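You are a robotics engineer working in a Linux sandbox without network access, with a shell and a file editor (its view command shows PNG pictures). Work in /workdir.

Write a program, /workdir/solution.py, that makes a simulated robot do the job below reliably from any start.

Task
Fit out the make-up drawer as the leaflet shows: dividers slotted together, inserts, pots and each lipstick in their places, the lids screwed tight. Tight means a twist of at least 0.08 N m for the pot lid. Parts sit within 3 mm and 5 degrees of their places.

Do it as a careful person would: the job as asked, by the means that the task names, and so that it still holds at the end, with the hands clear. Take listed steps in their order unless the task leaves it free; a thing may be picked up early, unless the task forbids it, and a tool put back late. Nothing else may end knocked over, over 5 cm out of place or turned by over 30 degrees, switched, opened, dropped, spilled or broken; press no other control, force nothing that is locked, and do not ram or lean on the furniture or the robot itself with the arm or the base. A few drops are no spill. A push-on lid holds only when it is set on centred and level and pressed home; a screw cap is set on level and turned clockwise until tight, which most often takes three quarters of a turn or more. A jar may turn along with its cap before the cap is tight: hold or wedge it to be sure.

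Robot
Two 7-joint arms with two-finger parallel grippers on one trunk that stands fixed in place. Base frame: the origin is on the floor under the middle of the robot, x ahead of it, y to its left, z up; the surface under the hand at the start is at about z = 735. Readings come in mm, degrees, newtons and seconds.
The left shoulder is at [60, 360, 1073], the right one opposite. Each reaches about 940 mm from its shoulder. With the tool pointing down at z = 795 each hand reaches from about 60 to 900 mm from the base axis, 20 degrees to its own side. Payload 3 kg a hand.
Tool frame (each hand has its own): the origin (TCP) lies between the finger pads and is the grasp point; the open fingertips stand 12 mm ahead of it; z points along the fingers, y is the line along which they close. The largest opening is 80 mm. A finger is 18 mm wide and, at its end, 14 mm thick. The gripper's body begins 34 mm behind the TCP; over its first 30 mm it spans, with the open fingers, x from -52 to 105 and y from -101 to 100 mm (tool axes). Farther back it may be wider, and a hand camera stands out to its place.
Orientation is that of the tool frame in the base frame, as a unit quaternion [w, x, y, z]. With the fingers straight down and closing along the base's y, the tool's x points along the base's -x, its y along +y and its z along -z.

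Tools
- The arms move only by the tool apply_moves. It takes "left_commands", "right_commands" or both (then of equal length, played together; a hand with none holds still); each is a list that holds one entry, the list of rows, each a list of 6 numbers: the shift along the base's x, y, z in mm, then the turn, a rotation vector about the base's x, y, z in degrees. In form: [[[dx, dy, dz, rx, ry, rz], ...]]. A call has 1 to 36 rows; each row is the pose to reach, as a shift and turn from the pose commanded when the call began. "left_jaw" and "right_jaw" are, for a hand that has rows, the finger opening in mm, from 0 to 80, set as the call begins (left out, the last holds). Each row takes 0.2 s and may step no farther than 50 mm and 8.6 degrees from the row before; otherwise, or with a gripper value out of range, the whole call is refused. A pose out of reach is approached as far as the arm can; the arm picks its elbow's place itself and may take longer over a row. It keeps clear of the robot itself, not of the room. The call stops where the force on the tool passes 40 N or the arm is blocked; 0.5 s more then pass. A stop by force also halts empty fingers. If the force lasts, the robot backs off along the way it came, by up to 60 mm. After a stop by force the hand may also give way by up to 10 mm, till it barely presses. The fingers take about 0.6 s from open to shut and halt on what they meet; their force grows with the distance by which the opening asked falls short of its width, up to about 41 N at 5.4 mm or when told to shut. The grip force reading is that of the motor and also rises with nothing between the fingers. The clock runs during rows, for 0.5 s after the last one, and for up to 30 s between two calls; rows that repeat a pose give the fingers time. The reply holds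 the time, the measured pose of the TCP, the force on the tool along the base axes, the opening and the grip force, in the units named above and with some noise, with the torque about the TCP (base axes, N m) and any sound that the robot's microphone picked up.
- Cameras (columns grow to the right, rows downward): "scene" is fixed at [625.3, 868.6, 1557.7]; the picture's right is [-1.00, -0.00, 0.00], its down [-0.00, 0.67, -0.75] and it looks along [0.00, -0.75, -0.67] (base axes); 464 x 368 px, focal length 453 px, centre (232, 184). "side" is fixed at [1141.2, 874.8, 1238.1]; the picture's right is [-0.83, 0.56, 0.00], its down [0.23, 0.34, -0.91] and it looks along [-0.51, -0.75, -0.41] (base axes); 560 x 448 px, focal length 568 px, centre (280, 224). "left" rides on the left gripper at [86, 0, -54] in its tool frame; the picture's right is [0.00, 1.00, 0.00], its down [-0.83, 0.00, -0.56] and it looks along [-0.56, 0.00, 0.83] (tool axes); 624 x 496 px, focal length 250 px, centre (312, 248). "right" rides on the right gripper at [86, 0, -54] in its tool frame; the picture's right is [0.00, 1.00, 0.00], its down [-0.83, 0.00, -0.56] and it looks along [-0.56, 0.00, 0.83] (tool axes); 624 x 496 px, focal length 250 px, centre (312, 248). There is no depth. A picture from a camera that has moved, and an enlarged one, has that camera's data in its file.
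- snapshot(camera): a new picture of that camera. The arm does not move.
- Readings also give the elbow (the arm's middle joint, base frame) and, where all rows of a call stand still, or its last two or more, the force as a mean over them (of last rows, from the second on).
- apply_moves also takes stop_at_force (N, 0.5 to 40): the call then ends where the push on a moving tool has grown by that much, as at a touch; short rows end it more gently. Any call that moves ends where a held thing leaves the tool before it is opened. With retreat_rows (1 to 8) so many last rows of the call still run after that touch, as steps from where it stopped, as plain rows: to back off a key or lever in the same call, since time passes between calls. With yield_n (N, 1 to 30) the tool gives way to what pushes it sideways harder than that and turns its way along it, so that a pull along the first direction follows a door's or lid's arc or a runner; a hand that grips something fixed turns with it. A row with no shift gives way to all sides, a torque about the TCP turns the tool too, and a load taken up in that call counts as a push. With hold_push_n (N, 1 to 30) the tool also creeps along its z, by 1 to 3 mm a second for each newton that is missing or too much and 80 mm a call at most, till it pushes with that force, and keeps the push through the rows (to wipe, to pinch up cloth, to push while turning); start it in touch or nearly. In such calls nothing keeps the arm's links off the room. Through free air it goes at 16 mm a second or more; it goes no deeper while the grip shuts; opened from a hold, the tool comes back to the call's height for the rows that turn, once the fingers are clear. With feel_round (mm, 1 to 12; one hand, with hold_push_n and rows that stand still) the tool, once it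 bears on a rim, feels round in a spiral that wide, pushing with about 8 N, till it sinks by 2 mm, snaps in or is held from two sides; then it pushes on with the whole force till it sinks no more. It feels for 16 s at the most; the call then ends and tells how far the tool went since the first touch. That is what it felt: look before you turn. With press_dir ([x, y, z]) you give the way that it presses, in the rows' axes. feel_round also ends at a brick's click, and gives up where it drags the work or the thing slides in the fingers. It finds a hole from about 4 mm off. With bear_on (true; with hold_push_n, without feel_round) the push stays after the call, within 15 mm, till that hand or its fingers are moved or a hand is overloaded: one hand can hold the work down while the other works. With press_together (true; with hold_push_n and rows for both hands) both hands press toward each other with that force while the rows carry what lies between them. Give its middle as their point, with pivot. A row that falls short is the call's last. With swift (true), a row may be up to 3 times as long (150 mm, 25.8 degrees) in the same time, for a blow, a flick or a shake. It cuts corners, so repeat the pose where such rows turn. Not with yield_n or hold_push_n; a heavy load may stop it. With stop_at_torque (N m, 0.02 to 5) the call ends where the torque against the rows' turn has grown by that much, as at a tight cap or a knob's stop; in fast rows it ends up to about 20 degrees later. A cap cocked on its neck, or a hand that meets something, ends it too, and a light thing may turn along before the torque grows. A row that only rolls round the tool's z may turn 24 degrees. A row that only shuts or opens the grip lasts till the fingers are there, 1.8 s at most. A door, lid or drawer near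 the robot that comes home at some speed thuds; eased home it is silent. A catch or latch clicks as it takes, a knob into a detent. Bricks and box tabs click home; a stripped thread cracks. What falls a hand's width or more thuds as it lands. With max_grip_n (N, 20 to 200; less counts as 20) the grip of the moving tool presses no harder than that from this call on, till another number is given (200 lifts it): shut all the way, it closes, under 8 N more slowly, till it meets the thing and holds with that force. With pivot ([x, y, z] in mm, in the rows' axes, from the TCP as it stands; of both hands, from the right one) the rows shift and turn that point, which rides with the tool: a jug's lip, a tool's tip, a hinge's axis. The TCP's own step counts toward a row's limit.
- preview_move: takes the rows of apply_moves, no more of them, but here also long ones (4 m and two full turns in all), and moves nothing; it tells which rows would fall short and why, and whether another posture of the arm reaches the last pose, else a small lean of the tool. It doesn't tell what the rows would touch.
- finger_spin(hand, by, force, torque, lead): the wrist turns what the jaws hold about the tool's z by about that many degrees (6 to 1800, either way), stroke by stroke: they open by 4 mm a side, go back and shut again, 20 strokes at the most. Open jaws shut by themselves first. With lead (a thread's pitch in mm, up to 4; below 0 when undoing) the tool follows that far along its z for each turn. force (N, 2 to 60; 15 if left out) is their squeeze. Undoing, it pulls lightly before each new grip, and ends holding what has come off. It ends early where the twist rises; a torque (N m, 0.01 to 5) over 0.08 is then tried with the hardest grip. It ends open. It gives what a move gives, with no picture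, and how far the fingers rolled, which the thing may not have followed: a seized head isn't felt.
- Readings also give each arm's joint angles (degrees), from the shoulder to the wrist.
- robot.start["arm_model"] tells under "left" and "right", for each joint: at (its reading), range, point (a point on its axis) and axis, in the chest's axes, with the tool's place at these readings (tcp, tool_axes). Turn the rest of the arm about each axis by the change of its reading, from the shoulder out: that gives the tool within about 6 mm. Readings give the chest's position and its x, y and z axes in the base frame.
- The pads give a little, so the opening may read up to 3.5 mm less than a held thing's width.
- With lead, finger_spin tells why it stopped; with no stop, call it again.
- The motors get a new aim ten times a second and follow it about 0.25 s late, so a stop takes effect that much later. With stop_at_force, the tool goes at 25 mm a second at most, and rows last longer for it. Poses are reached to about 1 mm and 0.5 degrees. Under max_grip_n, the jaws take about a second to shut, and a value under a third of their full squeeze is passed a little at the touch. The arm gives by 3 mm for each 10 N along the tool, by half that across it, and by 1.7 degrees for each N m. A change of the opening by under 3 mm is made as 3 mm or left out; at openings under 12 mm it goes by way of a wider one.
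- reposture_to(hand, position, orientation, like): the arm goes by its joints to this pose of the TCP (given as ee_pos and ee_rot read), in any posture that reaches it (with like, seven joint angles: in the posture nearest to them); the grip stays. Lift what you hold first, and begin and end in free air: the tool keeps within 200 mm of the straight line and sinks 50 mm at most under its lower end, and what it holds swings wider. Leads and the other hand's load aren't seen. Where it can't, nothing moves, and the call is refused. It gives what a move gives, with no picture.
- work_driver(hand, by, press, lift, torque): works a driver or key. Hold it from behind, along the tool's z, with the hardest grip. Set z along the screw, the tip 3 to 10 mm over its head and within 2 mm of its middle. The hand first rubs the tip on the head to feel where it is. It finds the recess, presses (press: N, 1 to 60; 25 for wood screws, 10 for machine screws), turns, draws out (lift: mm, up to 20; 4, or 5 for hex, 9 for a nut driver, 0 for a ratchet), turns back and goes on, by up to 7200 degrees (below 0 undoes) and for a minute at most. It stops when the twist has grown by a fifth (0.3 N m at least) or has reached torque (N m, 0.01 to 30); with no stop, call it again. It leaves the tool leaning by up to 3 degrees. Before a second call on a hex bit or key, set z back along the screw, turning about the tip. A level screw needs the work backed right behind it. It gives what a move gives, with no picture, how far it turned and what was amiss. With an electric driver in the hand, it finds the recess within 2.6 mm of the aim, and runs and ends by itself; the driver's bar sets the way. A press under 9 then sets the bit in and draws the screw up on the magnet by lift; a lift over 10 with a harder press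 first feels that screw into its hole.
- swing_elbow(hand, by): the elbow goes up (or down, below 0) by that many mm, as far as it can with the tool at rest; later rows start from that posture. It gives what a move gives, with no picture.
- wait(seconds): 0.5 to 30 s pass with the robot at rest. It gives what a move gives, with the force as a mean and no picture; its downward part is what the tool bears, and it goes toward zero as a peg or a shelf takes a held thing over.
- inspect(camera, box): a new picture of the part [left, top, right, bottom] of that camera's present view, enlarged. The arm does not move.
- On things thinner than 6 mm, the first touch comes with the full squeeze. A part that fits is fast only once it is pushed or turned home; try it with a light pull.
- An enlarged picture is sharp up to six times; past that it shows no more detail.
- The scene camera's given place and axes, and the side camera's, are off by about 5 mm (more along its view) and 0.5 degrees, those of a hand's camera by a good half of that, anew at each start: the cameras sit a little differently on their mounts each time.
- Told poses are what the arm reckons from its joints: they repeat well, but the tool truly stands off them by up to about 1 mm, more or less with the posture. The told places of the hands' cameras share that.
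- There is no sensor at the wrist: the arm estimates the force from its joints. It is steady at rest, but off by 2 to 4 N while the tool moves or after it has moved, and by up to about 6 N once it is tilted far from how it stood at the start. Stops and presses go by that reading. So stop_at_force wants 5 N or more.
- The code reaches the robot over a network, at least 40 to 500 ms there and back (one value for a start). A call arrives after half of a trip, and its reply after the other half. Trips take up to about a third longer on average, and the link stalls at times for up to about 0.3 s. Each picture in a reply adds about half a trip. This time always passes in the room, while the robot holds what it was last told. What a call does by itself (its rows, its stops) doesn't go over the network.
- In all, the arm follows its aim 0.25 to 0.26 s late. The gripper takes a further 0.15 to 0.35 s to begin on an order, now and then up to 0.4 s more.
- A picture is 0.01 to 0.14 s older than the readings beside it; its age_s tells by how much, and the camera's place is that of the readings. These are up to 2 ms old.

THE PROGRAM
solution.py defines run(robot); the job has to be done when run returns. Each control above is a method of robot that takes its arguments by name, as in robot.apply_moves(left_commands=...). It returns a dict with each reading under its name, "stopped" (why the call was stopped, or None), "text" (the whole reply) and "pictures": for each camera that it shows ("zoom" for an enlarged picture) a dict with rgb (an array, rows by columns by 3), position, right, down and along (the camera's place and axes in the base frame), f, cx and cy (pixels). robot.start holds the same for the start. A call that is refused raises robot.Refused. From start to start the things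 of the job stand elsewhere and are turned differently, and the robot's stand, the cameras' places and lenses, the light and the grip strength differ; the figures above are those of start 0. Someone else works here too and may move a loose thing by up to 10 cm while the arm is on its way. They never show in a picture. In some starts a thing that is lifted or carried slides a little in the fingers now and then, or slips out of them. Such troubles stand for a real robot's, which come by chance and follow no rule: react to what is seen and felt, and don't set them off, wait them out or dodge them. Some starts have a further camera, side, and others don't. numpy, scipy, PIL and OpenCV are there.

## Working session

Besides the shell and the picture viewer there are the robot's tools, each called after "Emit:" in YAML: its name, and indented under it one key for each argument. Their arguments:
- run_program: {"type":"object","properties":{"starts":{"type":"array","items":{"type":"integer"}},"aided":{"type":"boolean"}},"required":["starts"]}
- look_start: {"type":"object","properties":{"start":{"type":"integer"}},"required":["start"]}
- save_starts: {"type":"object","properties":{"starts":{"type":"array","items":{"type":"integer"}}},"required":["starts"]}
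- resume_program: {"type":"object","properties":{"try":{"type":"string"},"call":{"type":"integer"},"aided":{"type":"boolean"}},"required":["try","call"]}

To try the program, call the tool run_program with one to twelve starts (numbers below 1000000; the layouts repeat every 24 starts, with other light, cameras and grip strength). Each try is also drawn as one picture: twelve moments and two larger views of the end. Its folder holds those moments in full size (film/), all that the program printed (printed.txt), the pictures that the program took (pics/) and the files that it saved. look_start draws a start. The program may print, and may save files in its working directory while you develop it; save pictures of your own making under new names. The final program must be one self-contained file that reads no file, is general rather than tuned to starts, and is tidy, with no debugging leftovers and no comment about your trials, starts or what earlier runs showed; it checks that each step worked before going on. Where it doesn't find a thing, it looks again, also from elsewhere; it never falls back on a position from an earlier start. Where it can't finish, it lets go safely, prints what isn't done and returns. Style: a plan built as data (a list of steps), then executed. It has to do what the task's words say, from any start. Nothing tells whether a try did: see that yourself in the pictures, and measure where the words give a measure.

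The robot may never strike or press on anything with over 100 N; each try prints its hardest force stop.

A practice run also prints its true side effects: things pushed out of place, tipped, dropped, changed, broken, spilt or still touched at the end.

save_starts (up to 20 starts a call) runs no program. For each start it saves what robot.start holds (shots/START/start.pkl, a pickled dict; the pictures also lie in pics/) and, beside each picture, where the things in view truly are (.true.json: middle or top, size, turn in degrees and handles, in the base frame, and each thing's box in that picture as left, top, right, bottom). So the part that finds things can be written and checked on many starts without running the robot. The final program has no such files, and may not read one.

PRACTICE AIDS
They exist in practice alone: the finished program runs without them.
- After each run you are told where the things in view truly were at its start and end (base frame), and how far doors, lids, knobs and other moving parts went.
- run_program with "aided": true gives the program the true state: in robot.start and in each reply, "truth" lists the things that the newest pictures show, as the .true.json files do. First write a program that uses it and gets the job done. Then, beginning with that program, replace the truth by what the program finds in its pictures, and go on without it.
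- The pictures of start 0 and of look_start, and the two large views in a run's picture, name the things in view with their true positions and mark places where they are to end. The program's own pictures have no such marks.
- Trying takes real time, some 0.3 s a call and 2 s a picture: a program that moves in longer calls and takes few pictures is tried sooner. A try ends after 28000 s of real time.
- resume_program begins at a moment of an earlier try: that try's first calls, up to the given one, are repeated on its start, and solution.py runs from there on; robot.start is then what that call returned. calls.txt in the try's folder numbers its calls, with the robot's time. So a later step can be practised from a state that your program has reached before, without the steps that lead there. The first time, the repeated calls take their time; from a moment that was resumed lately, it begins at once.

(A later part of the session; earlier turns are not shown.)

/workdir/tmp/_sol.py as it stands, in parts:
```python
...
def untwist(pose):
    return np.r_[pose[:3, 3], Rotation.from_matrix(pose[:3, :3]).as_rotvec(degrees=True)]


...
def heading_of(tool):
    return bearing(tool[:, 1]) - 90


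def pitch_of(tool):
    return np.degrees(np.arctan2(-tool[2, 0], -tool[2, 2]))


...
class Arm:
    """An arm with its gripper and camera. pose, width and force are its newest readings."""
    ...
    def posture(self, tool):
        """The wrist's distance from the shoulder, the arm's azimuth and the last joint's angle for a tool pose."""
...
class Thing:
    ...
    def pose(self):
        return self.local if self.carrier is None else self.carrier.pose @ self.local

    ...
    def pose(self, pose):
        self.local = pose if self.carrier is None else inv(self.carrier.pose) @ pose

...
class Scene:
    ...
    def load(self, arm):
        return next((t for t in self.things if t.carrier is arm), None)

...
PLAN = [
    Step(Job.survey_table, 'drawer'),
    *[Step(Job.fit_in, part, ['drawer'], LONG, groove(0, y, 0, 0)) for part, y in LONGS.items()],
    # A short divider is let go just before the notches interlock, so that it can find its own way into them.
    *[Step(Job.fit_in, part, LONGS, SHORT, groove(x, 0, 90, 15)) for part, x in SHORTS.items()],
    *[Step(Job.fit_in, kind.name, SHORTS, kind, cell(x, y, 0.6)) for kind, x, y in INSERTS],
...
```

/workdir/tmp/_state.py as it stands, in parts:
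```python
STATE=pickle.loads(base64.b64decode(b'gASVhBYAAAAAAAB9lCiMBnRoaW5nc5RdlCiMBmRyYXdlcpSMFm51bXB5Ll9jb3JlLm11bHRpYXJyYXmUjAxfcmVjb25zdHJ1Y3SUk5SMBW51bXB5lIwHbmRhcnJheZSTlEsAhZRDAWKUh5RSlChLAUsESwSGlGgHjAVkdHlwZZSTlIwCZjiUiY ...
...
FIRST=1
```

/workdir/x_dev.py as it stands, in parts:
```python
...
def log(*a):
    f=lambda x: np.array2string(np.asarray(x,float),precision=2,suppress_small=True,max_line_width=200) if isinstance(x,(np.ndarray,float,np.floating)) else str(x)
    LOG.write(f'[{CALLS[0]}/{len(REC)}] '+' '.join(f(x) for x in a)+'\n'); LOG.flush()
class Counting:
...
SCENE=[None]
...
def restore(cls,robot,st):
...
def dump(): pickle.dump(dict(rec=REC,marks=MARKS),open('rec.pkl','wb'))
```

```bash
cd /workdir; cat src/h_job.py src/i_plan.py; cat x_dev.py x_run.py mk.py mkres.py dev.py sub.py show.py
```

```text
# ---------------------------------------------------------------- the job

GENTLE_PUSH, LIGHT_PUSH, FIRM_PUSH, PRESS_OPENING = 6, 10, 26, 20


class Job(Handler):
    """Carries out the steps of the plan. parts holds the things that are in their places, by name."""

    def __init__(self, robot):
        super().__init__(robot)
        self.parts, self.done = {}, set()

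    def survey_table(self, step):
        self.take_stock()
        self.parts[step.part] = self.drawer

    def place_of(self, step):
        return step.place._replace(host=self.parts[step.place.host])

    def undo(self, part, why):
        """Count a part as not in its place after all, so that its steps come up again."""
        del self.parts[part]
        self.done = {(action, name) for action, name in self.done if name != part}
        raise Trouble(why)

    # ---- bringing things within reach

    def rack_room(self, pose):
        """How near the rack and its dividers would come to other things at a pose."""
        riders = self.riders(self.rack)
        points = np.vstack([apply(pose @ t.local, t.shape.points) for t in riders] + [apply(pose, self.rack.shape.points)])
        return self.clearance(np.c_[points[:, :2], np.full(len(points), TABLE + 10)], self.rack, *riders)

    def rack_path(self, kind, place):
        """The small slide and turn of the rack that best brings its dividers of a kind within reach, or None."""
        start, options = self.rack.pose, []
        for shift, turn in [(0, 0), *itertools.product(range(-40, 41, 8), range(-24, 25, 8))]:
            path = [start @ frame(0, share * shift, 0, share * turn) for share in np.linspace(0.1, 1, 10)]
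            near_home = apart(path[-1], self.rack_home) < 42 and abs(yaw_of(inv(self.rack_home) @ path[-1])) < 25
            if not options or near_home and min(map(self.rack_room, path[1::2])) > 3:
                self.rack.pose = path[-1]
                cost = max(self.effort(t, t.pose, place) for t in self.riders(self.rack) if t.kind is kind)
                options.append((cost + abs(shift) / 40 + abs(turn) / 24 + 1, path) if options else (cost, None))
                self.rack.pose = start
        return min(options, key=lambda option: option[0])[1]

    def shift_rack(self, path):
        """Move the rack along a path, holding it by a divider."""
        start, riders = self.rack.pose, self.riders(self.rack)
        log('shift rack', untwist(inv(start) @ path[-1]))
        handle = min(riders, key=lambda t: self.effort(t, t.pose, None))
        takings = []
        for cost, way in self.takings(handle, handle.pose, top_grips(handle.shape, handle.kind.hold)):
            end = path[-1] @ handle.local @ way.grip.pose
            if self.clearance(apply(end, hand_points(13)), self.rack, *riders) > 3:
                takings.append((cost + way.arm.strain_below(end), way))
        way = self.choose(handle, None, takings)
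        if way is None:
            raise Trouble('the rack is out of reach')
        self.grasp(handle, way)
        arm, grip = way.arm, inv(start) @ way.arm.pose
        arm.play([pose @ grip for pose in path + path[-1:]], stop_at_force=15)
        self.rack.pose = levelled(arm.pose @ inv(grip), TABLE)
        arm.jaws(way.opening)
        arm.go(raised(arm.pose, 90), 15)
        self.sight_host(arm, self.rack, [arm.look()])

    def rests(self, thing):
        """Places to set a thing aside: free slots for a divider, else spots among the other things with room for the fingers."""
        if thing.kind in DIVIDERS:
            taken = [t.local[1, 3] for t in self.riders(self.rack) if t is not thing]
            return [Place(self.rack, frame(0, y, RACK_FLOOR), RACK_RIBS, 0.5) for y in RACK_SLOTS
                    if all(abs(y - other) > 10 for other in taken)]
        points = ground(self.drawer.pose[:3, 3], 500, 20, TABLE).reshape(-1, 3)
        outlines = [t.outline for t in self.things if t is not thing and t.carrier is None]
        return [Place(None, frame(x, y, TABLE, yaw), TABLE, 3) for x, y, _ in points if gap(square(1, x, y), self.table) < -30
                and min(gap(disc(50) + [x, y], outline) for outline in outlines) > 0 for yaw in (0, 45)]

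    def relay(self, thing, place):
        """Set a thing down where another grip, or the other arm, can take it on to its place."""
        rests = self.rests(thing)
        costs = [self.effort(thing, thing.pose, rest) + self.effort(thing, frame_of(rest.host) @ rest.pose, place) for rest in rests]
        for k in np.argsort(costs)[:5]:
            if costs[k] < np.inf and (way := self.choose(thing, rests[k])):
                log('relay to', rests[k].pose[:2, 3], costs[k], len(rests))
                self.pick(thing, way)
                self.put(thing, rests[k], way)
                return
        raise Trouble(f'the {thing.kind.name} is out of reach')

    # ---- putting things in

    def supply(self, kind, place):
        """The thing of a kind, not yet used, to take for a place: one that went astray, else the easiest to carry."""
        self.seek_missing()
        for _ in range(2):
            spare = [t for t in self.things if t.kind is kind and t not in self.parts.values()]
            if spare:
                return min(spare, key=lambda t: len(spare) > 1 and (not self.lies_in(t, place), self.effort(t, t.pose, place)))
            if not self.seek_everywhere(kind):
                raise Trouble(f'no {kind.name} is to be found')

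    def lies_in(self, thing, place):
        """Whether a thing has got into a place, if not all the way."""
        goal = frame_of(place.host) @ place.pose
        off = untwist(inv(nearest_twin(goal, thing.pose, thing.kind.period)) @ thing.pose)
        return norm(off[:2]) < 4 and norm(off[3:]) < 8 and off[2] < max(3, 0.6 * (place.mouth - place.pose[2, 3]))

    def carry(self, thing, place):
        if thing.carrier is self.rack and self.effort(thing, thing.pose, place) > 9:
            if path := self.rack_path(thing.kind, place):
                self.shift_rack(path)
        way = self.choose(thing, place)
        if way is None:
            self.relay(thing, place)
            way = self.choose(thing, place)
        if way is None:
            raise Trouble(f'the {thing.kind.name} is out of reach')
        self.pick(thing, way)
        self.put(thing, place, way)

    def press_home(self, divider, seat):
        """Push a divider down into its grooves and notches, and feel that it is down."""
        arm, tool = self.reach_down(apply(seat, [0, 0, DIVIDER_HEIGHT]), 0, divider)
        self.travel(arm, raised(tool, 26), 0)
        for push in (12, 25):
            high = self.touch(arm, tool, push, 20)
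            log('pressed', high)
            if high < 1.5:
                break
        arm.go(raised(tool, 55), 15)
        if high >= 1.5:
            self.lose(divider)

    def confirm(self, thing, place):
        """See that a thing sits in its place."""
        seat = nearest_twin(place.host.pose @ place.pose, thing.pose, thing.kind.period)
        arm = min(self.arms, key=lambda arm: norm(arm.pose[:3, 3] - seat[:3, 3]))
        thing.hand_to(place.host)
        thing.pose = seat
        if norm(arm.pose[:3, 3] - seat[:3, 3]) > 120:
            self.glance(self.nearest_arm(seat[:3, 3]), seat[:3, 3], TABLE + 130)
        views = [arm.look(), arm.look(thing.corners)]
        self.sight_host(arm, self.drawer, views)
        spans = [0, 0, 0, 0, 0, 0] if thing.kind in DIVIDERS else [3, 3, 0, 0, 0, 4]
        found = fit(thing.shape, thing.pose, views, [2, 2, 0.7, 0.3, 0.3, 3], spans, others=self.bodies(thing))
        log('check', thing.kind.name, untwist(inv(thing.pose) @ found.pose), found.score, found.count)
        if found.score < 0.55:
            self.lose(thing)

    def fit_in(self, step):
        place = self.place_of(step)
        thing = self.supply(step.kind, place)
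        if not self.lies_in(thing, place):
            self.carry(thing, place)
        if thing.kind in DIVIDERS:
            self.press_home(thing, self.drawer.pose @ place.pose)
        self.confirm(thing, place)
        self.parts[step.part] = thing

    # ---- screwing lids tight

    def stroke_for(self, lid):
        """The length, the arm, the first heading and the pitch of a long clockwise stroke on top of a lid."""
        top, best = np.r_[lid.pose[:2, 3], TABLE + FLOOR + LID_SEATED + LID_HEIGHT], (0, None)
        skin = hand_points(PRESS_OPENING)
        for pitch, arm in itertools.product((0, 7, -7, 14, -14, 17, 20), sorted(self.arms, key=lambda arm: arm.pose[2, 3] > HIGH)):
            headings = bearing(top - arm.shoulder) + np.sort(arm.sign * np.arange(*arm.roll_range, 8))[::-1]
            tools = [pressing(top, heading, pitch) for heading in headings]
            free = [arm.strain_below(tool) < np.inf and self.clearance(apply(tool, skin), lid, lid.carrier) > -0.5 for tool in tools]
            for ok, run in itertools.groupby(zip(headings, free), key=lambda pair: pair[1]):
                run = [heading for heading, _ in run]
                if ok and run[0] - run[-1] - 8 > best[0]:
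                    best = (min(run[0] - run[-1] - 8, 280), arm, run[0] - 4, pitch)
            if best[0] >= 70:
                break
        if best[0] < 24:
            raise Trouble('the lid is out of reach')
        return best

    def over_lid(self, step, whole=False):
        """Hover over a lid and see where its pot stands. Gives the arm, the tool's pose on the lid and the room to turn."""
        lid = self.parts[step.part]
        pot = lid.carrier
        length, arm, heading, pitch = self.stroke_for(lid)
        heading -= 0 if whole else min(length / 2 - 12, 40)
        self.travel(arm, raised(pressing(apply(lid.pose, [0, 0, LID_HEIGHT]), heading, pitch), 28), PRESS_OPENING)
        self.sight_host(arm, self.drawer, [arm.look()])
        views = [arm.look(np.vstack([pot.corners, lid.corners]))]
        found = fit(pot.shape.plus(lid.shape, lid.local), levelled(pot.pose, TABLE + FLOOR), views, [2, 2, 0.3, 0, 0, 3],
                    [5, 5, 0, 0, 0, 7], others=self.bodies(lid, pot))
        log('pot', untwist(inv(self.drawer.pose @ step.place.pose) @ nearest_twin(found.pose, self.drawer.pose, 90)), found.score, found.count)
        if found.score < 0.35:
            raise Trouble('the lid is not to be seen on its pot')
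        pot.pose = found.pose
        return arm, pressing(apply(lid.pose, [0, 0, LID_HEIGHT]), heading, pitch), length

    def turn_lid(self, step, arm, turn, push):
        self.rub(arm, self.parts[step.part].pose[:2, 3], (self.drawer.pose @ step.place.pose)[:2, 3], turn, push)

    def screw_down(self, step):
        """Turn a lid clockwise under a light push until it sinks no further."""
        lid, heights, total, push = self.parts[step.part], [], 0, LIGHT_PUSH
        while push < FIRM_PUSH and total < 2500:
            arm, tool, length = self.over_lid(step, whole=True)
            height = lid.local[2, 3] + self.touch(arm, tool)
            log('height', total, height)
            earlier = [before for turned, before in heights if turned <= total - 250]
            heights.append((total, height))
            lid.local = frame(z=max(height - length * THREAD / 360, LID_SEATED))
            if earlier and earlier[-1] - height < 0.55:
                if height < LID_SEATED + 1.5:
                    arm.go(raised(arm.pose, 30), 10)
                    return
                push, heights = push + 6, heights[-1:]
            self.turn_lid(step, arm, -length, push)
            total += length
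        self.undo(step.part, 'the lid does not take the thread')

    def tighten(self, step):
        """Wind a seated lid up in short strokes under a firm push, with which the fingertips slip only when it is tight."""
        for _ in range(4):
            arm, tool, _ = self.over_lid(step)
            self.touch(arm, tool)
            self.turn_lid(step, arm, -22, FIRM_PUSH)

    def centre(self, step):
        """Draw a closed pot back to the middle of its cell, with a push too gentle to loosen the lid."""
        pot = self.parts[step.part].carrier
        for _ in range(6):
            arm, tool, _ = self.over_lid(step)
            goal = nearest_twin(self.drawer.pose @ step.place.pose, pot.pose, 90)
            turn = yaw_of(inv(pot.pose) @ goal)
            if apart(goal, pot.pose) < 1.5 and abs(turn) < 2.5:
                return
            self.touch(arm, tool)
            self.turn_lid(step, arm, turn, GENTLE_PUSH)
        raise Trouble('the pot does not stay in the middle of its cell')

    # ---- the frame around the steps

    def set_aside(self, thing):
        """Put a held thing down at the nearest resting place."""
        rests = sorted(self.rests(thing), key=lambda rest: apart(frame_of(rest.host) @ rest.pose, thing.pose))
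        for rest in rests[:40]:
            if onward := self.onward(thing, thing.way, rest):
                self.put(thing, rest, onward[1])
                return

    def clear_hands(self):
        """Set down whatever a hand still holds, and raise the hands."""
        for arm in self.arms:
            thing = self.load(arm)
            if thing and arm.jaws(0) > 1.5:
                with suppress(Trouble, self.robot.Refused):
                    self.set_aside(thing)
            if thing and thing.carrier is arm:
                with suppress(Trouble):
                    if arm.width > 1.5:
                        arm.feel(raised(arm.pose, TABLE - 3 - thing.corners[:, 2].min()))
                arm.jaws(max(thing.way.grip.width + 6, 13))
                log('LET GO', thing.kind.name, thing.pose[:3, 3] - [0, 0, TABLE])
                self.forget(thing)
            if arm.pose[2, 3] < TABLE + 140:
                arm.play(arm.line(arm.pose, at_height(arm.pose, TABLE + 150), 12))

    def attempt(self, step):
        """Try a step once, and leave the hands free if it goes wrong."""
        try:
            step.action(self, step)
            self.done.add((step.action, step.part))
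        except (Trouble, self.robot.Refused) as trouble:
            print(f'{step.part}: {trouble}')
            log('TROUBLE', step.part, trouble)
            self.clear_hands()


# ---------------------------------------------------------------- the plan, in the leaflet's order

# needs: the parts that have to be in their places before the step.
Step = namedtuple('Step', 'action part needs kind place', defaults=((), None, None))
ATTEMPTS = 10


def groove(x, y, yaw, drop):
    return Place('drawer', frame(x, y, FLOOR, yaw), RIM, 0.6, drop=drop)


def cell(x, y, room):
    return Place('drawer', frame(x, y, FLOOR), GRID, room, (-2.5 * np.sign(x) * (abs(x) > 90), -2.5 * np.sign(y)))


def hole(x, y):
    return Place('lipstick stand', frame(x, y, 12 if y > 0 else 6), 40 if y > 0 else 33, 0.4)


LONGS = {'back long divider': 32, 'front long divider': -32}
SHORTS = {'left short divider': -64, 'middle short divider': 0, 'right short divider': 64}
INSERTS = ((CADDY, -32, -64), (PAD, 32, 0), (STAND, -32, 64))
LIPSTICKS = ((RED, -13.5, -13.5), (ORANGE, 13.5, -13.5), (BLACK, -13.5, 13.5), (BLUE, 13.5, 13.5))
CORNERS = {'back left': (-96, 64), 'back right': (96, 64), 'front left': (-96, -64), 'front right': (96, -64)}
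PLAN = [
    Step(Job.survey_table, 'drawer'),
    *[Step(Job.fit_in, part, ['drawer'], LONG, groove(0, y, 0, 0)) for part, y in LONGS.items()],
    # A short divider is let go just before the notches interlock, so that it can find its own way into them.
    *[Step(Job.fit_in, part, LONGS, SHORT, groove(x, 0, 90, 15)) for part, x in SHORTS.items()],
    *[Step(Job.fit_in, kind.name, SHORTS, kind, cell(x, y, 0.6)) for kind, x, y in INSERTS],
    *[Step(Job.fit_in, kind.name, [STAND.name], kind, hole(x, y)) for kind, x, y in LIPSTICKS],
    *[Step(Job.fit_in, f'{corner} pot', SHORTS, POT, cell(*xy, 0.8)) for corner, xy in CORNERS.items()],
    *[step for corner, xy in CORNERS.items() for step in (
        Step(Job.fit_in, f'{corner} lid', [f'{corner} pot'], LID, Place(f'{corner} pot', frame(z=LID_RESTING), POT_HEIGHT, 0.4)),
        *[Step(action, f'{corner} lid', [f'{corner} lid'], LID, cell(*xy, 0)) for action in (Job.screw_down, Job.tighten, Job.centre)])],
]


def run(robot):
    job, attempts = Job(robot), [0] * len(PLAN)
    while True:
        left = [k for k, step in enumerate(PLAN) if (step.action, step.part) not in job.done]
        ready = [k for k in left if attempts[k] < ATTEMPTS and all(part in job.parts for part in PLAN[k].needs)]
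        if not ready:
            break
        attempts[ready[0]] += 1
        job.attempt(PLAN[ready[0]])
    for arm in job.arms:
        with suppress(Trouble, robot.Refused):
            job.park(arm)
    print('Not done: ' + ', '.join(dict.fromkeys(PLAN[k].part for k in left)) if left else 'The drawer is fitted out.')
import pickle, time, traceback, base64
LOG=open('log.txt','w'); REC=[]; CALLS=[0]
def log(*a):
    f=lambda x: np.array2string(np.asarray(x,float),precision=2,suppress_small=True,max_line_width=200) if isinstance(x,(np.ndarray,float,np.floating)) else str(x)
    LOG.write(f'[{CALLS[0]}/{len(REC)}] '+' '.join(f(x) for x in a)+'\n'); LOG.flush()
class Counting:
    def __init__(s,r): s._r=r; s.start=r.start; s.Refused=r.Refused
    def __getattr__(s,n):
        g=getattr(s._r,n)
        def call(**k):
            CALLS[0]+=1; r=g(**k)
            if not isinstance(r,dict): return r
            if r.get('stopped') and 'as was asked' not in str(r['stopped']): log('   stopped:',str(r['stopped'])[:160])
            for key in r:
                if 'sound' in key or 'heard' in key: log('   sound:',r[key])
            s.last=r
            for line in str(r['text'] if isinstance(r,dict) else '').splitlines():
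                if any(w in line.lower() for w in ('sound','heard','microphone','crack','thud','click')): log('   TEXT:',line[:200])
            return r
        return call
SCENE=[None]
def state_of(sc):
    idx=lambda c: c.side if isinstance(c,Arm) else sc.things.index(c) if c in sc.things else None
    return dict(things=[(t.kind.name,t.local,idx(t.carrier)) for t in sc.things],gripped=[getattr(t,'gripped',None) for t in sc.things],done=[(a.__name__,p) for a,p in getattr(sc,'done',())],parts={n:sc.things.index(t) for n,t in getattr(sc,'parts',{}).items() if t in sc.things},extra={k:getattr(sc,k,None) for k in ('table','rack_home')},arms=[dict(mount=a.mount,white=a.white,camera=a.camera,shoulder=a.shoulder,roll_range=a.roll_range,pose=a.pose,width=a.width) for a in sc.arms])
_look=Arm.look
def look(self,points=None):
    v=_look(self,points)
    REC.append(dict(jpg=cv2.imencode('.jpg',v.rgb,[1,97])[1],told=v.told,pose=v.pose,white=v.white,f=v.focal,centre=v.centre,tool=self.pose,width=self.width,side=self.side,call=CALLS[0],state=state_of(SCENE[0]) if SCENE[0] else None)); return v
Arm.look=look
MARKS={}
def mark(sc,name): MARKS[name]=(CALLS[0],state_of(sc)); log('== mark',name)
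def restore(cls,robot,st):
    sc=cls.__new__(cls); sc.robot=robot; sc.arms=[]; sc.things=[]
    for side,d in zip(('left','right'),st['arms']):
        a=Arm.__new__(Arm); a.robot=robot; a.side=side; a.sign=1 if side=='left' else -1; a.__dict__.update(d)
        if robot is not None:
            r=robot.wait(seconds=0.5); a.note(r); a.lens=View(robot.snapshot(camera=side)['pictures'][side])
        sc.arms.append(a)
    K={k.name:k for k in globals().values() if isinstance(k,Kind)}
    for n,l,c in st['things']: sc.add(K[n],l)
    for t,(n,l,c) in zip(sc.things,st['things']):
        t.carrier=None if c is None else sc.arms[c=='right'] if isinstance(c,str) else sc.things[c]; t.local=l
    one=lambda k: next((t for t in sc.things if t.kind is k),None)
    sc.drawer,sc.leaflet,sc.rack=one(DRAWER),one(LEAFLET),one(RACK)
    sc.missing=[]; sc.parts={n:sc.things[i] for n,i in st.get('parts',{}).items()}; sc.__dict__.update(st.get('extra',{}))
    for t,g in zip(sc.things,st.get('gripped',[])): t.gripped=g
    sc.done={(getattr(Job,a),p) for a,p in st.get('done',[])}
    return sc
def dump(): pickle.dump(dict(rec=REC,marks=MARKS),open('rec.pkl','wb'))
def run(robot):
    t0=time.time(); G=globals(); left=[]
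    try:
        job=restore(Job,Counting(robot),STATE) if 'STATE' in G else Job(Counting(robot)); SCENE[0]=job
        attempts=[0]*len(PLAN)
        if 'STATE' in G and not job.done: job.done={(s.action,s.part) for s in PLAN[:FIRST]}
        while True:
            left=[k for k,step in enumerate(PLAN[:G.get('LAST',99)]) if (step.action,step.part) not in job.done]
            ready=[k for k in left if attempts[k]<G.get('TRIES',5) and all(part in job.parts for part in PLAN[k].needs)]
            if not ready: break
            n=ready[0]; attempts[n]+=1
            if attempts[n]==1: mark(job,f's{n}')
            log('#### STEP',n,PLAN[n].part,PLAN[n].action.__name__,round(time.time()-t0))
            job.attempt(PLAN[n])
        mark(job,'end')
        if 'LAST' not in G: job.glance(job.nearest_arm(job.drawer.pose[:3,3]),job.drawer.pose[:3,3],TABLE+220)
        for arm in job.arms: job.park(arm)
    except Exception: log(traceback.format_exc()); print('CRASH')
    print('left',left,'calls',CALLS[0],'pics',len(REC),'time',round(time.time()-t0)); dump()
#!/usr/bin/env python3
"""build solution.py: src (+ optional dev tail)"""
import sys,glob
src=''.join(open(f).read() for f in sorted(glob.glob('/workdir/src/*.py')))
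for t in sys.argv[1:]: src+='\n\n'+open(t).read()
open('/workdir/solution.py','w').write(src); compile(src,'solution.py','exec'); print(len(src.splitlines()),'lines')
"""mkres.py run step [last] [tail]: solution.py that restores the state before a step; prints the call to resume from"""
import sys,pickle,base64,subprocess
run,n=sys.argv[1],sys.argv[2]; rest=sys.argv[3:]
d=pickle.load(open(f'/workdir/runs/{run}/rec.pkl','rb')); call,st=d['marks']['s'+n if n.isdigit() else n]
last=[f'LAST={a}\n' for a in rest if a.isdigit()]; tail=[a for a in rest if not a.isdigit()] or ['/workdir/x_run.py']
open('/workdir/tmp/_state.py','w').write(f'STATE=pickle.loads(base64.b64decode({base64.b64encode(pickle.dumps(st))!r}))\nCALLS[0]={call}\nFIRST={n if n.isdigit() else 0}\n'+''.join(last))
subprocess.run(['python3','/workdir/mk.py','/workdir/x_dev.py','/workdir/tmp/_state.py']+tail); print('resume',run,'call',call)
import glob,sys,pickle,os
def load(upto='z'):
    src=''.join(open(f).read() for f in sorted(glob.glob('/workdir/src/*.py')) if os.path.basename(f)[0]<=upto)
    open('/workdir/tmp/_sol.py','w').write(src)
    sys.path.insert(0,'/workdir/tmp'); import _sol; return _sol
import numpy as np, cv2
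np.set_printoptions(precision=2,suppress=True,linewidth=200)
def overlay(S,view,items,others=()):
    im=np.ascontiguousarray(view.rgb[...,::-1]).copy()
    for shape,pose in items:
        pr=S.Probe(view,shape,pose,1.0,others)
        if not pr.count: continue
        m,ok=pr.peaks(1.0)
        for uv,mm,o,sc in zip(pr.uv,m,ok,pr.scale):
            cv2.circle(im,tuple((uv*16).round().astype(int)),12,(0,255,0) if o and abs(mm/sc)<np.hypot(.45,.5/sc) else (0,0,255),-1,cv2.LINE_AA,4)
    return im
def load_views(S,path):
    out=[]
    for d in pickle.load(open(path,'rb')):
        T=d['told']; v=S.View(dict(rgb=d['rgb'],position=T[:3,3],right=T[:3,0],down=T[:3,1],along=T[:3,2],f=d['f'],cx=d['centre'][0]+.5,cy=d['centre'][1]+.5)); v.blockers=[(S.hand_shape(d['width']),d['tool'])]
        v.side=d['side']; out.append(v)
    return out
def calib(S,V,s,quiet=True):
    D=S.spot_drawer(S.View(pickle.load(open(f'/workdir/shots/{s%24}/start.pkl','rb'))['pictures']['scene'])).pose
    D=S.levelled(D,735)
    for side in ('left','right'):
        W=[v for v in V if v.side==side]
        if not W: continue
        f,m=S.calibrate(W,D)
        if not quiet: print(s,side,len(W),f.pose[:3,3],round(S.yaw_of(f.pose),2),round(f.score,2),S.untwist(m))
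        D=f.pose; w=S.white_of(W,D)
        for v in W: v.white=w
    return D
def mkview(S,d):
    T=d['told']; v=S.View(dict(rgb=d['rgb'],position=T[:3,3],right=T[:3,0],down=T[:3,1],along=T[:3,2],f=d['f'],cx=d['centre'][0]+.5,cy=d['centre'][1]+.5),None,d['white'])
    v.pose=d['pose']; v.blockers=[(S.hand_shape(d['width']),d['tool'])]; v.tool=d['tool']; return v
def load_survey(S,path):
    d=pickle.load(open(path,'rb')); return [mkview(S,x) for x in d['views']],d['drawer'],d['leaflet']
def load_rec(S,run):
    ns=S.__dict__
    if 'restore' not in ns:
        cwd=os.getcwd(); os.chdir('/workdir/tmp'); exec(open('/workdir/x_dev.py').read(),ns); os.chdir(cwd)
        ns['log']=lambda *a: print(*[np.round(x,2) if isinstance(x,(np.ndarray,float)) else x for x in a])
    d=pickle.load(open(f'/workdir/runs/{run}/rec.pkl','rb'))
    def view(i):
        r=dict(d['rec'][i]); r['rgb']=cv2.imdecode(r['jpg'],1); v=mkview(S,r); v.side=r['side']; return v
    def scene(i):
        st=d['rec'][i]['state'] if isinstance(i,int) else d['marks'][i][1]
        return S.restore(getattr(S,'Job',S.Handler),None,st)
    return d,view,scene
def draw(S,sc,v,names=None):
    im=np.ascontiguousarray(v.rgb[...,::-1]).copy()
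    for t in sc.things:
        if names and not any(n in t.kind.name for n in names): continue
        pr=S.Probe(v,t.shape,t.pose,1.0,sc.bodies(t))
        if not pr.count: continue
        m,ok=pr.peaks(1.0)
        for uv,mm,o,s_ in zip(pr.uv,m,ok,pr.scale):
            cv2.circle(im,tuple((uv*16).round().astype(int)),14,(0,255,0) if o and abs(mm/s_)<np.hypot(.45,.5/s_) else (0,0,255),-1,cv2.LINE_AA,4)
    return im
def sub(path,*pairs):
    path='/workdir/src/'+path if '/' not in path else path
    s=open(path).read()
    for a,b in zip(pairs[::2],pairs[1::2]):
        assert a in s,(path,a); s=s.replace(a,b)
    open(path,'w').write(s)
def swap(path,start,end,new):
    """replace from marker start up to (not including) marker end (None: to the end)"""
    path='/workdir/src/'+path; s=open(path).read(); i=s.index(start); j=len(s) if end is None else s.index(end,i+1)
    open(path,'w').write(s[:i]+new+s[j:])
"""show.py run scale names i j k ... : pictures i with the state known at that picture"""
from dev import *; S=load()
from mont import montage
run,scale,names=sys.argv[1],float(sys.argv[2]),sys.argv[3]
d,view,scene=load_rec(S,run)
ims=[]
for a in sys.argv[4:]:
    i=int(a); v=view(i); im=draw(S,scene(i),v,None if names=='all' else names.split(',')); cv2.putText(im,a,(5,20),0,.7,(0,255,255),2); ims.append(im)
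montage(ims,2 if len(ims)<5 else 3,'/workdir/tmp/a.png',scale)
```

```bash
cd /workdir; sed -n '572,584p;1040,1050p' runs/037_start32/calls.txt | cut -c1-420; cat t13.py t15.py
```

```text
572 837.4 s apply_moves
573 837.6 s inspect
574 839.9 s apply_moves
575 842.0 s apply_moves
576 843.9 s apply_moves
577 845.4 s apply_moves
578 848.8 s apply_moves
579 849.7 s apply_moves
580 851.4 s apply_moves
581 852.6 s apply_moves
582 853.5 s apply_moves
583 856.0 s apply_moves
584 857.9 s apply_moves
1040 1601.3 s apply_moves
1041 1602.8 s apply_moves
1042 1603.0 s snapshot
1043 1603.4 s inspect
1044 1605.4 s apply_moves
1045 1607.2 s apply_moves
1046 1609.1 s apply_moves
1047 1610.7 s apply_moves
1048 1612.4 s apply_moves
1049 1613.7 s apply_moves
1050 1615.4 s apply_moves
"""offline plan feasibility from survey data / truth"""
from dev import *; S=load(); from truth import truth
import time,itertools
S.log=lambda *a: None
def mk(side,st):
    a=S.Arm.__new__(S.Arm); a.side=side; a.sign=1 if side=='left' else -1; m=st['arm_model'][side]; a.shoulder=np.add(st['chest position'],m['point'][1]); a.roll_range=m['range'][6]; a.pose=S.tool_pose(346,525*a.sign,1100,0); return a
def scene(s):
    st=pickle.load(open(f'shots/{s}/start.pkl','rb')); T=truth(s); j=S.Job.__new__(S.Job); j.arms=[mk(x,st) for x in ('left','right')]; j.things=[]; j.missing=[]
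    D=[t for t in T if 'drawer' in t['name']][0]
    j.drawer=j.add(S.DRAWER,S.frame(*D['centre'][:2],735,D['yaw'])@S.frame(0,20.5)); j.leaflet=None
    dv=[t for t in T if 'divider' in t['name']]; m=np.mean([x['centre'][:2] for x in dv],0); R=S.frame(*m,735,dv[0]['yaw'])
    L=[t for t in dv if 'long' in t['name']][0]
    if S.apply(np.linalg.inv(R),L['centre'])[1]<0: R=R@S.frame(yaw=180)
    j.rack=j.add(S.RACK,R); j.rack_home=R
    for y in S.RACK_SLOTS: j.add(S.LONG if y>0 else S.SHORT,R@S.frame(0,y,10),j.rack)
    for t in T:
        for k,_ in S.STOCK:
            if t['name'].endswith(k.name): j.add(k,S.frame(*t['centre'][:2],735,t['yaw']))
    j.parts={'drawer':j.drawer}; j.table=S.hull(np.vstack([t.corners for t in j.loose()+[j.drawer]])); return j
if __name__=='__main__':
  for s in map(int,sys.argv[1:]):
    j=scene(s); out=''; t0=time.time()
    for step in S.PLAN[1:]:
        if step.action is S.Job.fit_in:
            pl=j.place_of(step); sp=[t for t in j.things if t.kind is step.kind and t not in j.parts.values()]
            if not sp: t=j.add(step.kind,S.frame(0,0,0)); o='.'; goal=pl.pose
            else:
                t=min(sp,key=lambda t:j.effort(t,t.pose,pl)); c,w=next(j.ways(t,t.pose,pl),(None,None))
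                o='NONE' if w is None else '%s%.0f'%(w.arm.side[0],c)+('p%d'%round(S.pitch_of(w.grip.pose)) if abs(S.pitch_of(w.grip.pose))>15 else '')+('o%d'%np.linalg.norm(w.grip.pose[:2,3]) if np.linalg.norm(w.grip.pose[:2,3])>20 else '')+('d%d'%w.drop if w.drop else '')
            t.hand_to(pl.host); t.local=pl.pose; j.parts[step.part]=t; out+=' '+o
        elif step.action is S.Job.screw_down:
            try: L,a,h,p=j.stroke_for(j.parts[step.part]); out+='[%s%d/%d]'%(a.side[0],L,p)
            except S.Trouble: out+='[NONE]'
    print(s,out.replace(' .[','['),'%.0fs'%(time.time()-t0),flush=True)
from t13 import *
S.log=lambda *a: print(*[np.round(x,1) if isinstance(x,(np.ndarray,float)) else x for x in a])
class Done(Exception): pass
def stop(*a): raise Done
for s,n in ((2,1),(8,1),(0,1),(13,2),(3,8)):
    j=scene(s); t0=time.time(); j.park=lambda a:None; j.grasp=stop
    for a in j.arms: a.reaches=lambda w:True
    for step in S.PLAN[1:n]:
        pl=j.place_of(step); t=j.supply(step.kind,pl); t.hand_to(pl.host); t.local=pl.pose; j.parts[step.part]=t
    step=S.PLAN[n]; print('--',s,step.part)
    try: j.fit_in(step)
    except Done: print(time.time()-t0)
    except S.Trouble as e: print(e)
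```

```bash
cd /workdir; grep -nE '^\[(5[6-9][0-9]|10[2-5][0-9])/' runs/037_start32/log.txt | cut -c1-200 | head -70
```

```text
334:[560/216] load  [ 0.14  0.99  0.07  0.32  0.85 -0.81] 0.96 [ 0.31  0.99 -0.01  0.35  1.23 -0.76] 0.97 120 16.5
335:[560/216] host lipstick stand [-0.03 -0.03  0.46 -0.1  -0.05  0.04] 0.97 220
336:[560/216] miss [0.36 0.08 0.21]
337:[561/216] down -0.07 [ 0.64  1.15 -0.07  0.4  -0.1  -0.36] [-0.6  0.5  2.2]
338:[565/218] host drawer [-0.81  0.26  0.48 -0.14 -0.21 -0.15] 0.8 962
339:[565/218] check blue lipstick [-0.24 -0.93 -0.35  0.    0.01  0.4 ] 0.87 130
340:[565/218] == mark s13
341:[565/218] #### STEP 13 back left pot fit_in 429
342:[567/218] way pot left cost 3.81 at [-0.69  0.69 40.81] pitch -7 stretch [372, 689] 47 36. 0.
343:[570/219] relook pot [-0.49 -0.44  0.   -0.   -0.   -2.21] 0.99 248
344:[573/221] relook pot [ 0.01 -0.17  0.   -0.    0.   -0.05] 0.96 248
345:[574/221] grip pot [ 0.25  0.04 -0.27  0.13  0.34 -0.16]
346:[579/221] TROUBLE back left pot the left arm fell short
347:[584/221] LET GO pot [777.25  60.24  61.8 ]
348:[585/221] #### STEP 13 back left pot fit_in 448
349:[596/224] sought pot False [-286.24  -77.09  -61.8 ]
563:[1024/351] host drawer [-0.26  0.11 -0.13 -0.13  0.03 -0.11] 0.9 613
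564:[1025/352] pot [-0.24  0.03  0.03  0.13 -0.02 -6.42] 0.97 135
565:[1027/352] height 1120 25.81
566:[1028/352] == mark s27
567:[1028/352] #### STEP 27 front left lid tighten 894
568:[1032/353] host drawer [ 0.12 -0.48 -0.02 -0.17  0.1   0.01] 0.84 651
569:[1033/354] pot [-0.12  0.7  -0.01  0.18 -0.09 -6.3 ] 0.97 145
570:[1037/354] rub left 0 -22 26 off [ 1.03 -2.25] [-7.3  1.4 26.6]
571:[1042/355] host drawer [-0.5   0.18  0.24 -0.19  0.06 -0.27] 0.85 633
572:[1043/356] pot [-0.16  0.38 -0.13  0.19 -0.05 -5.94] 0.99 145
573:[1047/356]    stopped: stopped in row 5 (left hand): the force on the tool passed its limit at 40 N (the readings are from after the stop); the commanded pose is now the measured one
574:[1047/356] rub left 0 -22 26 off [ 1.9  -0.95] [-2.5  1.6  3.7]
575:[1052/357] host drawer [-0.03  0.22  0.08 -0.2   0.07 -0.16] 0.85 659
576:[1053/358] pot [-0.3   0.71 -0.08  0.21 -0.06 -5.85] 0.99 147
577:[1057/358] rub left 0 -22 26 off [ 0.16 -1.79] [-6.1 -0.8 26.4]
```

```bash
cd /workdir; cat > x_t.py <<'EOF'
def run(robot):
    job=restore(Job,Counting(robot),STATE); SCENE[0]=job
    _play=Arm.play
    def play(self,poses,jaw=None,**o):
        try: return _play(self,poses,jaw,**o)
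        finally:
            r=self.robot.last
            log('play',len(poses),'want',untwist(poses[-1])[:3],round(heading_of(poses[-1])),round(pitch_of(poses[-1])),'got',self.pose[:3,3],round(heading_of(self.pose)),round(pitch_of(self.pose)),np.round(self.posture(poses[-1])),r[self.side+'_joint angles'],'|',r['text'][:300].replace('\n',' ') if norm(self.pose[:3,3]-poses[-1][:3,3])>3 or 'short' in r['text'] else '')
    Arm.play=play
    log(robot.start.get('arm_model'))
    try: PLAN[FIRST].action(job,PLAN[FIRST])
    except Exception: log(traceback.format_exc())
    dump()
EOF
python3 mkres.py 037_start32 13 14 x_t.py; python3 - <<'EOF'
import pickle
st=pickle.load(open('/workdir/shots/8/start.pkl','rb'))
print(st['arm_model']['left']); print(st['arm_model']['right'])
EOF
```

```text
1816 lines
resume 037_start32 call 565
{'at': [13.56, -10.62, 6.21, 137.6, 1.42, 52.95, 18.8], 'range': [[-164.0, 164.0], [-99.0, 99.0], [-164.0, 164.0], [6.0, 174.0], [-164.0, 164.0], [-33.0, 179.0], [-209.0, 119.0]], 'point': [[60.0, 360.0, 0.0], [60.0, 360.0, 0.0], [3.4, 373.6, 310.6], [79.7, 346.1, 325.7], [416.2, 229.3, 160.3], [416.2, 229.3, 160.3], [499.6, 201.0, 53.3]], 'axis': [[0.0, 0.0, -1.0], [0.2345, 0.9721, 0.0], [0.1791, -0.0432, -0.9829], [0.3364, 0.9415, 0.0199], [-0.7557, 0.2573, 0.6023], [0.3223, 0.9466, 0.0001], [-0.0003, 0.0, 1.0]], 'slides': [False, False, False, False, False, False, False], 'tcp': [499.6, 201.0, -46.7], 'tool_axes': [[-1.0, 0.0, -0.0003], [0.0, 1.0, 0.0], [0.0003, 0.0, -1.0]]}
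{'at': [17.67, -7.91, 5.1, 138.89, 0.94, 49.01, 22.11], 'range': [[-164.0, 164.0], [-99.0, 99.0], [-164.0, 164.0], [6.0, 174.0], [-164.0, 164.0], [-33.0, 179.0], [-209.0, 119.0]], 'point': [[60.0, -360.0, 0.0], [60.0, -360.0, 0.0], [18.6, -373.2, 313.0], [93.9, -341.5, 324.3], [412.0, -210.8, 134.6], [412.0, -210.8, 134.6], [493.5, -177.7, 27.6]], 'axis': [[0.0, 0.0, 1.0], [-0.3035, 0.9528, 0.0], [-0.1311, -0.0418, 0.9905], [-0.3862, 0.9223, -0.0122], [0.6991, 0.2841, -0.6561], [-0.3763, 0.9265, 0.0001], [-0.0003, 0.0, -1.0]], 'slides': [False, False, False, False, False, False, False], 'tcp': [493.5, -177.7, -72.4], 'tool_axes': [[-1.0, 0.0, 0.0003], [0.0, 1.0, 0.0], [-0.0003, 0.0, -1.0]]}
```

Emit:
resume_program:
  try: "037_start32"
  call: 565

```text
start 32: the program ran to its end; ended at 853 s after 18 calls; force stops 0; side effects: cream pot is still touched; picture: runs/038_start32/film.png
truly, at the start (base frame, mm): make-up drawer middle [671.0, 61.0, 769.0], turned -135.0 degrees; long divider middle [944.0, 258.0, 759.0], turned -57.0 degrees; long divider middle [914.0, 239.0, 759.0], turned -57.0 degrees; short divider middle [885.0, 220.0, 759.0], turned -57.0 degrees; short divider middle [855.0, 200.0, 759.0], turned -57.0 degrees; short divider middle [826.0, 181.0, 759.0], turned -57.0 degrees; lipstick stand middle [663.0, -223.0, 755.0], turned 69.0 degrees; ring pad middle [397.0, -117.0, 755.0], turned -58.0 degrees; pin caddy middle [529.0, -111.0, 754.0], turned -171.0 degrees; red lipstick middle [330.0, 38.0, 760.0], turned -164.0 degrees; orange lipstick middle [436.0, -3.0, 760.0], turned -135.0 degrees; black lipstick middle [493.0, -19.0, 760.0], turned 68.0 degrees; blue lipstick middle [405.0, 66.0, 760.0], turned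 -18.0 degrees; square pot middle [307.0, -38.0, 753.0], turned -166.0 degrees; square pot middle [522.0, -229.0, 753.0], turned 37.0 degrees; square pot middle [441.0, -193.0, 753.0], turned -124.0 degrees
truly, at the end (base frame, mm): make-up drawer middle [671.0, 61.0, 769.0], turned -135.0 degrees; long divider middle [664.0, 69.0, 755.0], turned -135.0 degrees; long divider middle [709.0, 23.0, 755.0], turned -135.0 degrees; short divider middle [641.0, 0.0, 755.0], turned -45.0 degrees; short divider middle [687.0, 46.0, 755.0], turned -45.0 degrees; short divider middle [732.0, 91.0, 755.0], turned -45.0 degrees; lipstick stand middle [754.0, 24.0, 761.0], turned -134.0 degrees; ring pad middle [665.0, 24.0, 761.0], turned 46.0 degrees; pin caddy middle [663.0, 114.0, 760.0], turned -135.0 degrees; red lipstick middle [754.0, 42.0, 772.0], turned -134.0 degrees; orange lipstick middle [736.0, 24.0, 772.0], turned -133.0 degrees; black lipstick middle [493.0, -19.0, 760.0], turned 68.0 degrees; blue lipstick middle [755.0, 5.0, 778.0], turned -43.0 degrees; square pot middle [786.0, 69.0, 837.0], turned -136.0 degrees; square pot middle [522.0, -229.0, 753.0], turned 37.0 degrees; square pot middle [441.0, -193.0, 753.0], turned -124.0 degrees
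```

```bash
cd /workdir; cut -c1-700 runs/038_start32/log.txt | tail -32
```

```text
[576/2] play 4 want [304.94 -38.32 796.31] -211 -7 got [305.8 -38.1 796.1] -211 -7 [ 367.  -60. -151.] [163.7, -51.5, -113.5, 138.4, -85.7, 46.8, -95.5] | 
[577/3] relook pot [-0.02 -0.03  0.   -0.    0.   -0.04] 0.96 248
[578/3] play 7 want [304.93 -38.35 775.81] -211 -7 got [305.8 -38.2 775.8] -211 -7 [ 372.  -60. -151.] [164.0, -57.0, -114.7, 137.1, -90.9, 49.6, -94.3] | 
[578/3] grip pot [ 0.66 -0.58  0.09  0.19  0.2   0.19]
[579/3] play 5 want [305.8 -38.2 775.8] -211 -7 got [305.9 -38.2 775.8] -211 -7 [ 372.  -60. -151.] [164.0, -57.0, -114.7, 137.1, -90.9, 49.6, -94.3] | 
[580/3] play 6 want [305.9 -38.2 800.8] -211 -7 got [305.3 -38.1 801.1] -211 -7 [ 366.  -60. -151.] [159.7, -58.7, -108.9, 138.6, -89.2, 54.1, -95.9] | 
[581/3] play 4 want [305.3  -38.1  859.96] -211 -7 got [305.  -38.3 859.5] -211 -7 [ 358.  -60. -151.] [153.6, -55.1, -99.1, 140.8, -80.5, 57.0, -100.0] | 
[582/3] play 14 want [795.    70.67 859.96] -180 -7 got [785.8  68.9 859.5] -181 -7 [ 679.  -22. -158.] [163.8, -91.6, -90.1, 64.8, -96.6, 84.3, -131.9] | time: 852.1 left_ee_pos: [785.8, 68.9, 859.5] left_ee_rot: [0.002, 0.998, -0.007, 0.063] left_wrist_force: [-0.9, 0.8, -0.5] left_moment: [-0.08, 0.0, -0.1] left_gripper_width: 30.7 left_grip_force: 34.2 left_joint angles: [163.8, -91.6, -90.1, 64.8, -96.6, 84.3, -131.9] left_elbow: [386.1, 369.1, 1
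[583/3] play 3 want [795.    70.67 859.96] -180 -7 got [785.5  68.5 859.9] -181 -7 [ 679.  -22. -158.] [163.7, -91.6, -90.0, 64.8, -96.6, 84.3, -131.9] | time: 853.0 left_ee_pos: [785.5, 68.5, 859.9] left_ee_rot: [0.003, 0.998, -0.006, 0.062] left_wrist_force: [-1.6, 0.9, 0.0] left_moment: [-0.11, -0.06, -0.09] left_gripper_width: 30.7 left_grip_force: 34.3 left_joint angles: [163.7, -91.6, -90.0, 64.8, -96.6, 84.3, -131.9] left_elbow: [386.1, 369.1,
[583/3] Traceback (most recent call last):
  File "solution.py", line 1814, in run
    try: PLAN[FIRST].action(job,PLAN[FIRST])
         ~~~~~~~~~~~~~~~~~~^^^^^^^^^^^^^^^^^
  File "solution.py", line 1571, in fit_in
    self.carry(thing, place)
    ~~~~~~~~~~^^^^^^^^^^^^^^
  File "solution.py", line 1536, in carry
    self.put(thing, place, way)
    ~~~~~~~~^^^^^^^^^^^^^^^^^^^
  File "solution.py", line 1365, in put
    self.travel(arm, at_height(above, max(TABLE + 72, above[2, 3] + 20)) @ inv(thing.local))
    ~~~~~~~~~~~^^^^^^^^^^^^^^^^^^^^^^^^^^^^^^^^^^^^^^^^^^^^^^^^^^^^^^^^^^^^^^^^^^^^^^^^^^^^^
  File "solution.py", line 933, in travel
    self.route(arm, target, jaw)
    ~~~~~~~~~~^^^^^^^^^^^^^^^^^^
  File "solution.py", line 949, in route
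    arm.go(end, jaw=jaw)
    ~~~~~~^^^^^^^^^^^^^^
  File "solution.py", line 803, in go
    raise Trouble(f'the {self.side} arm fell short')
<run_path>.Trouble: the left arm fell short
```

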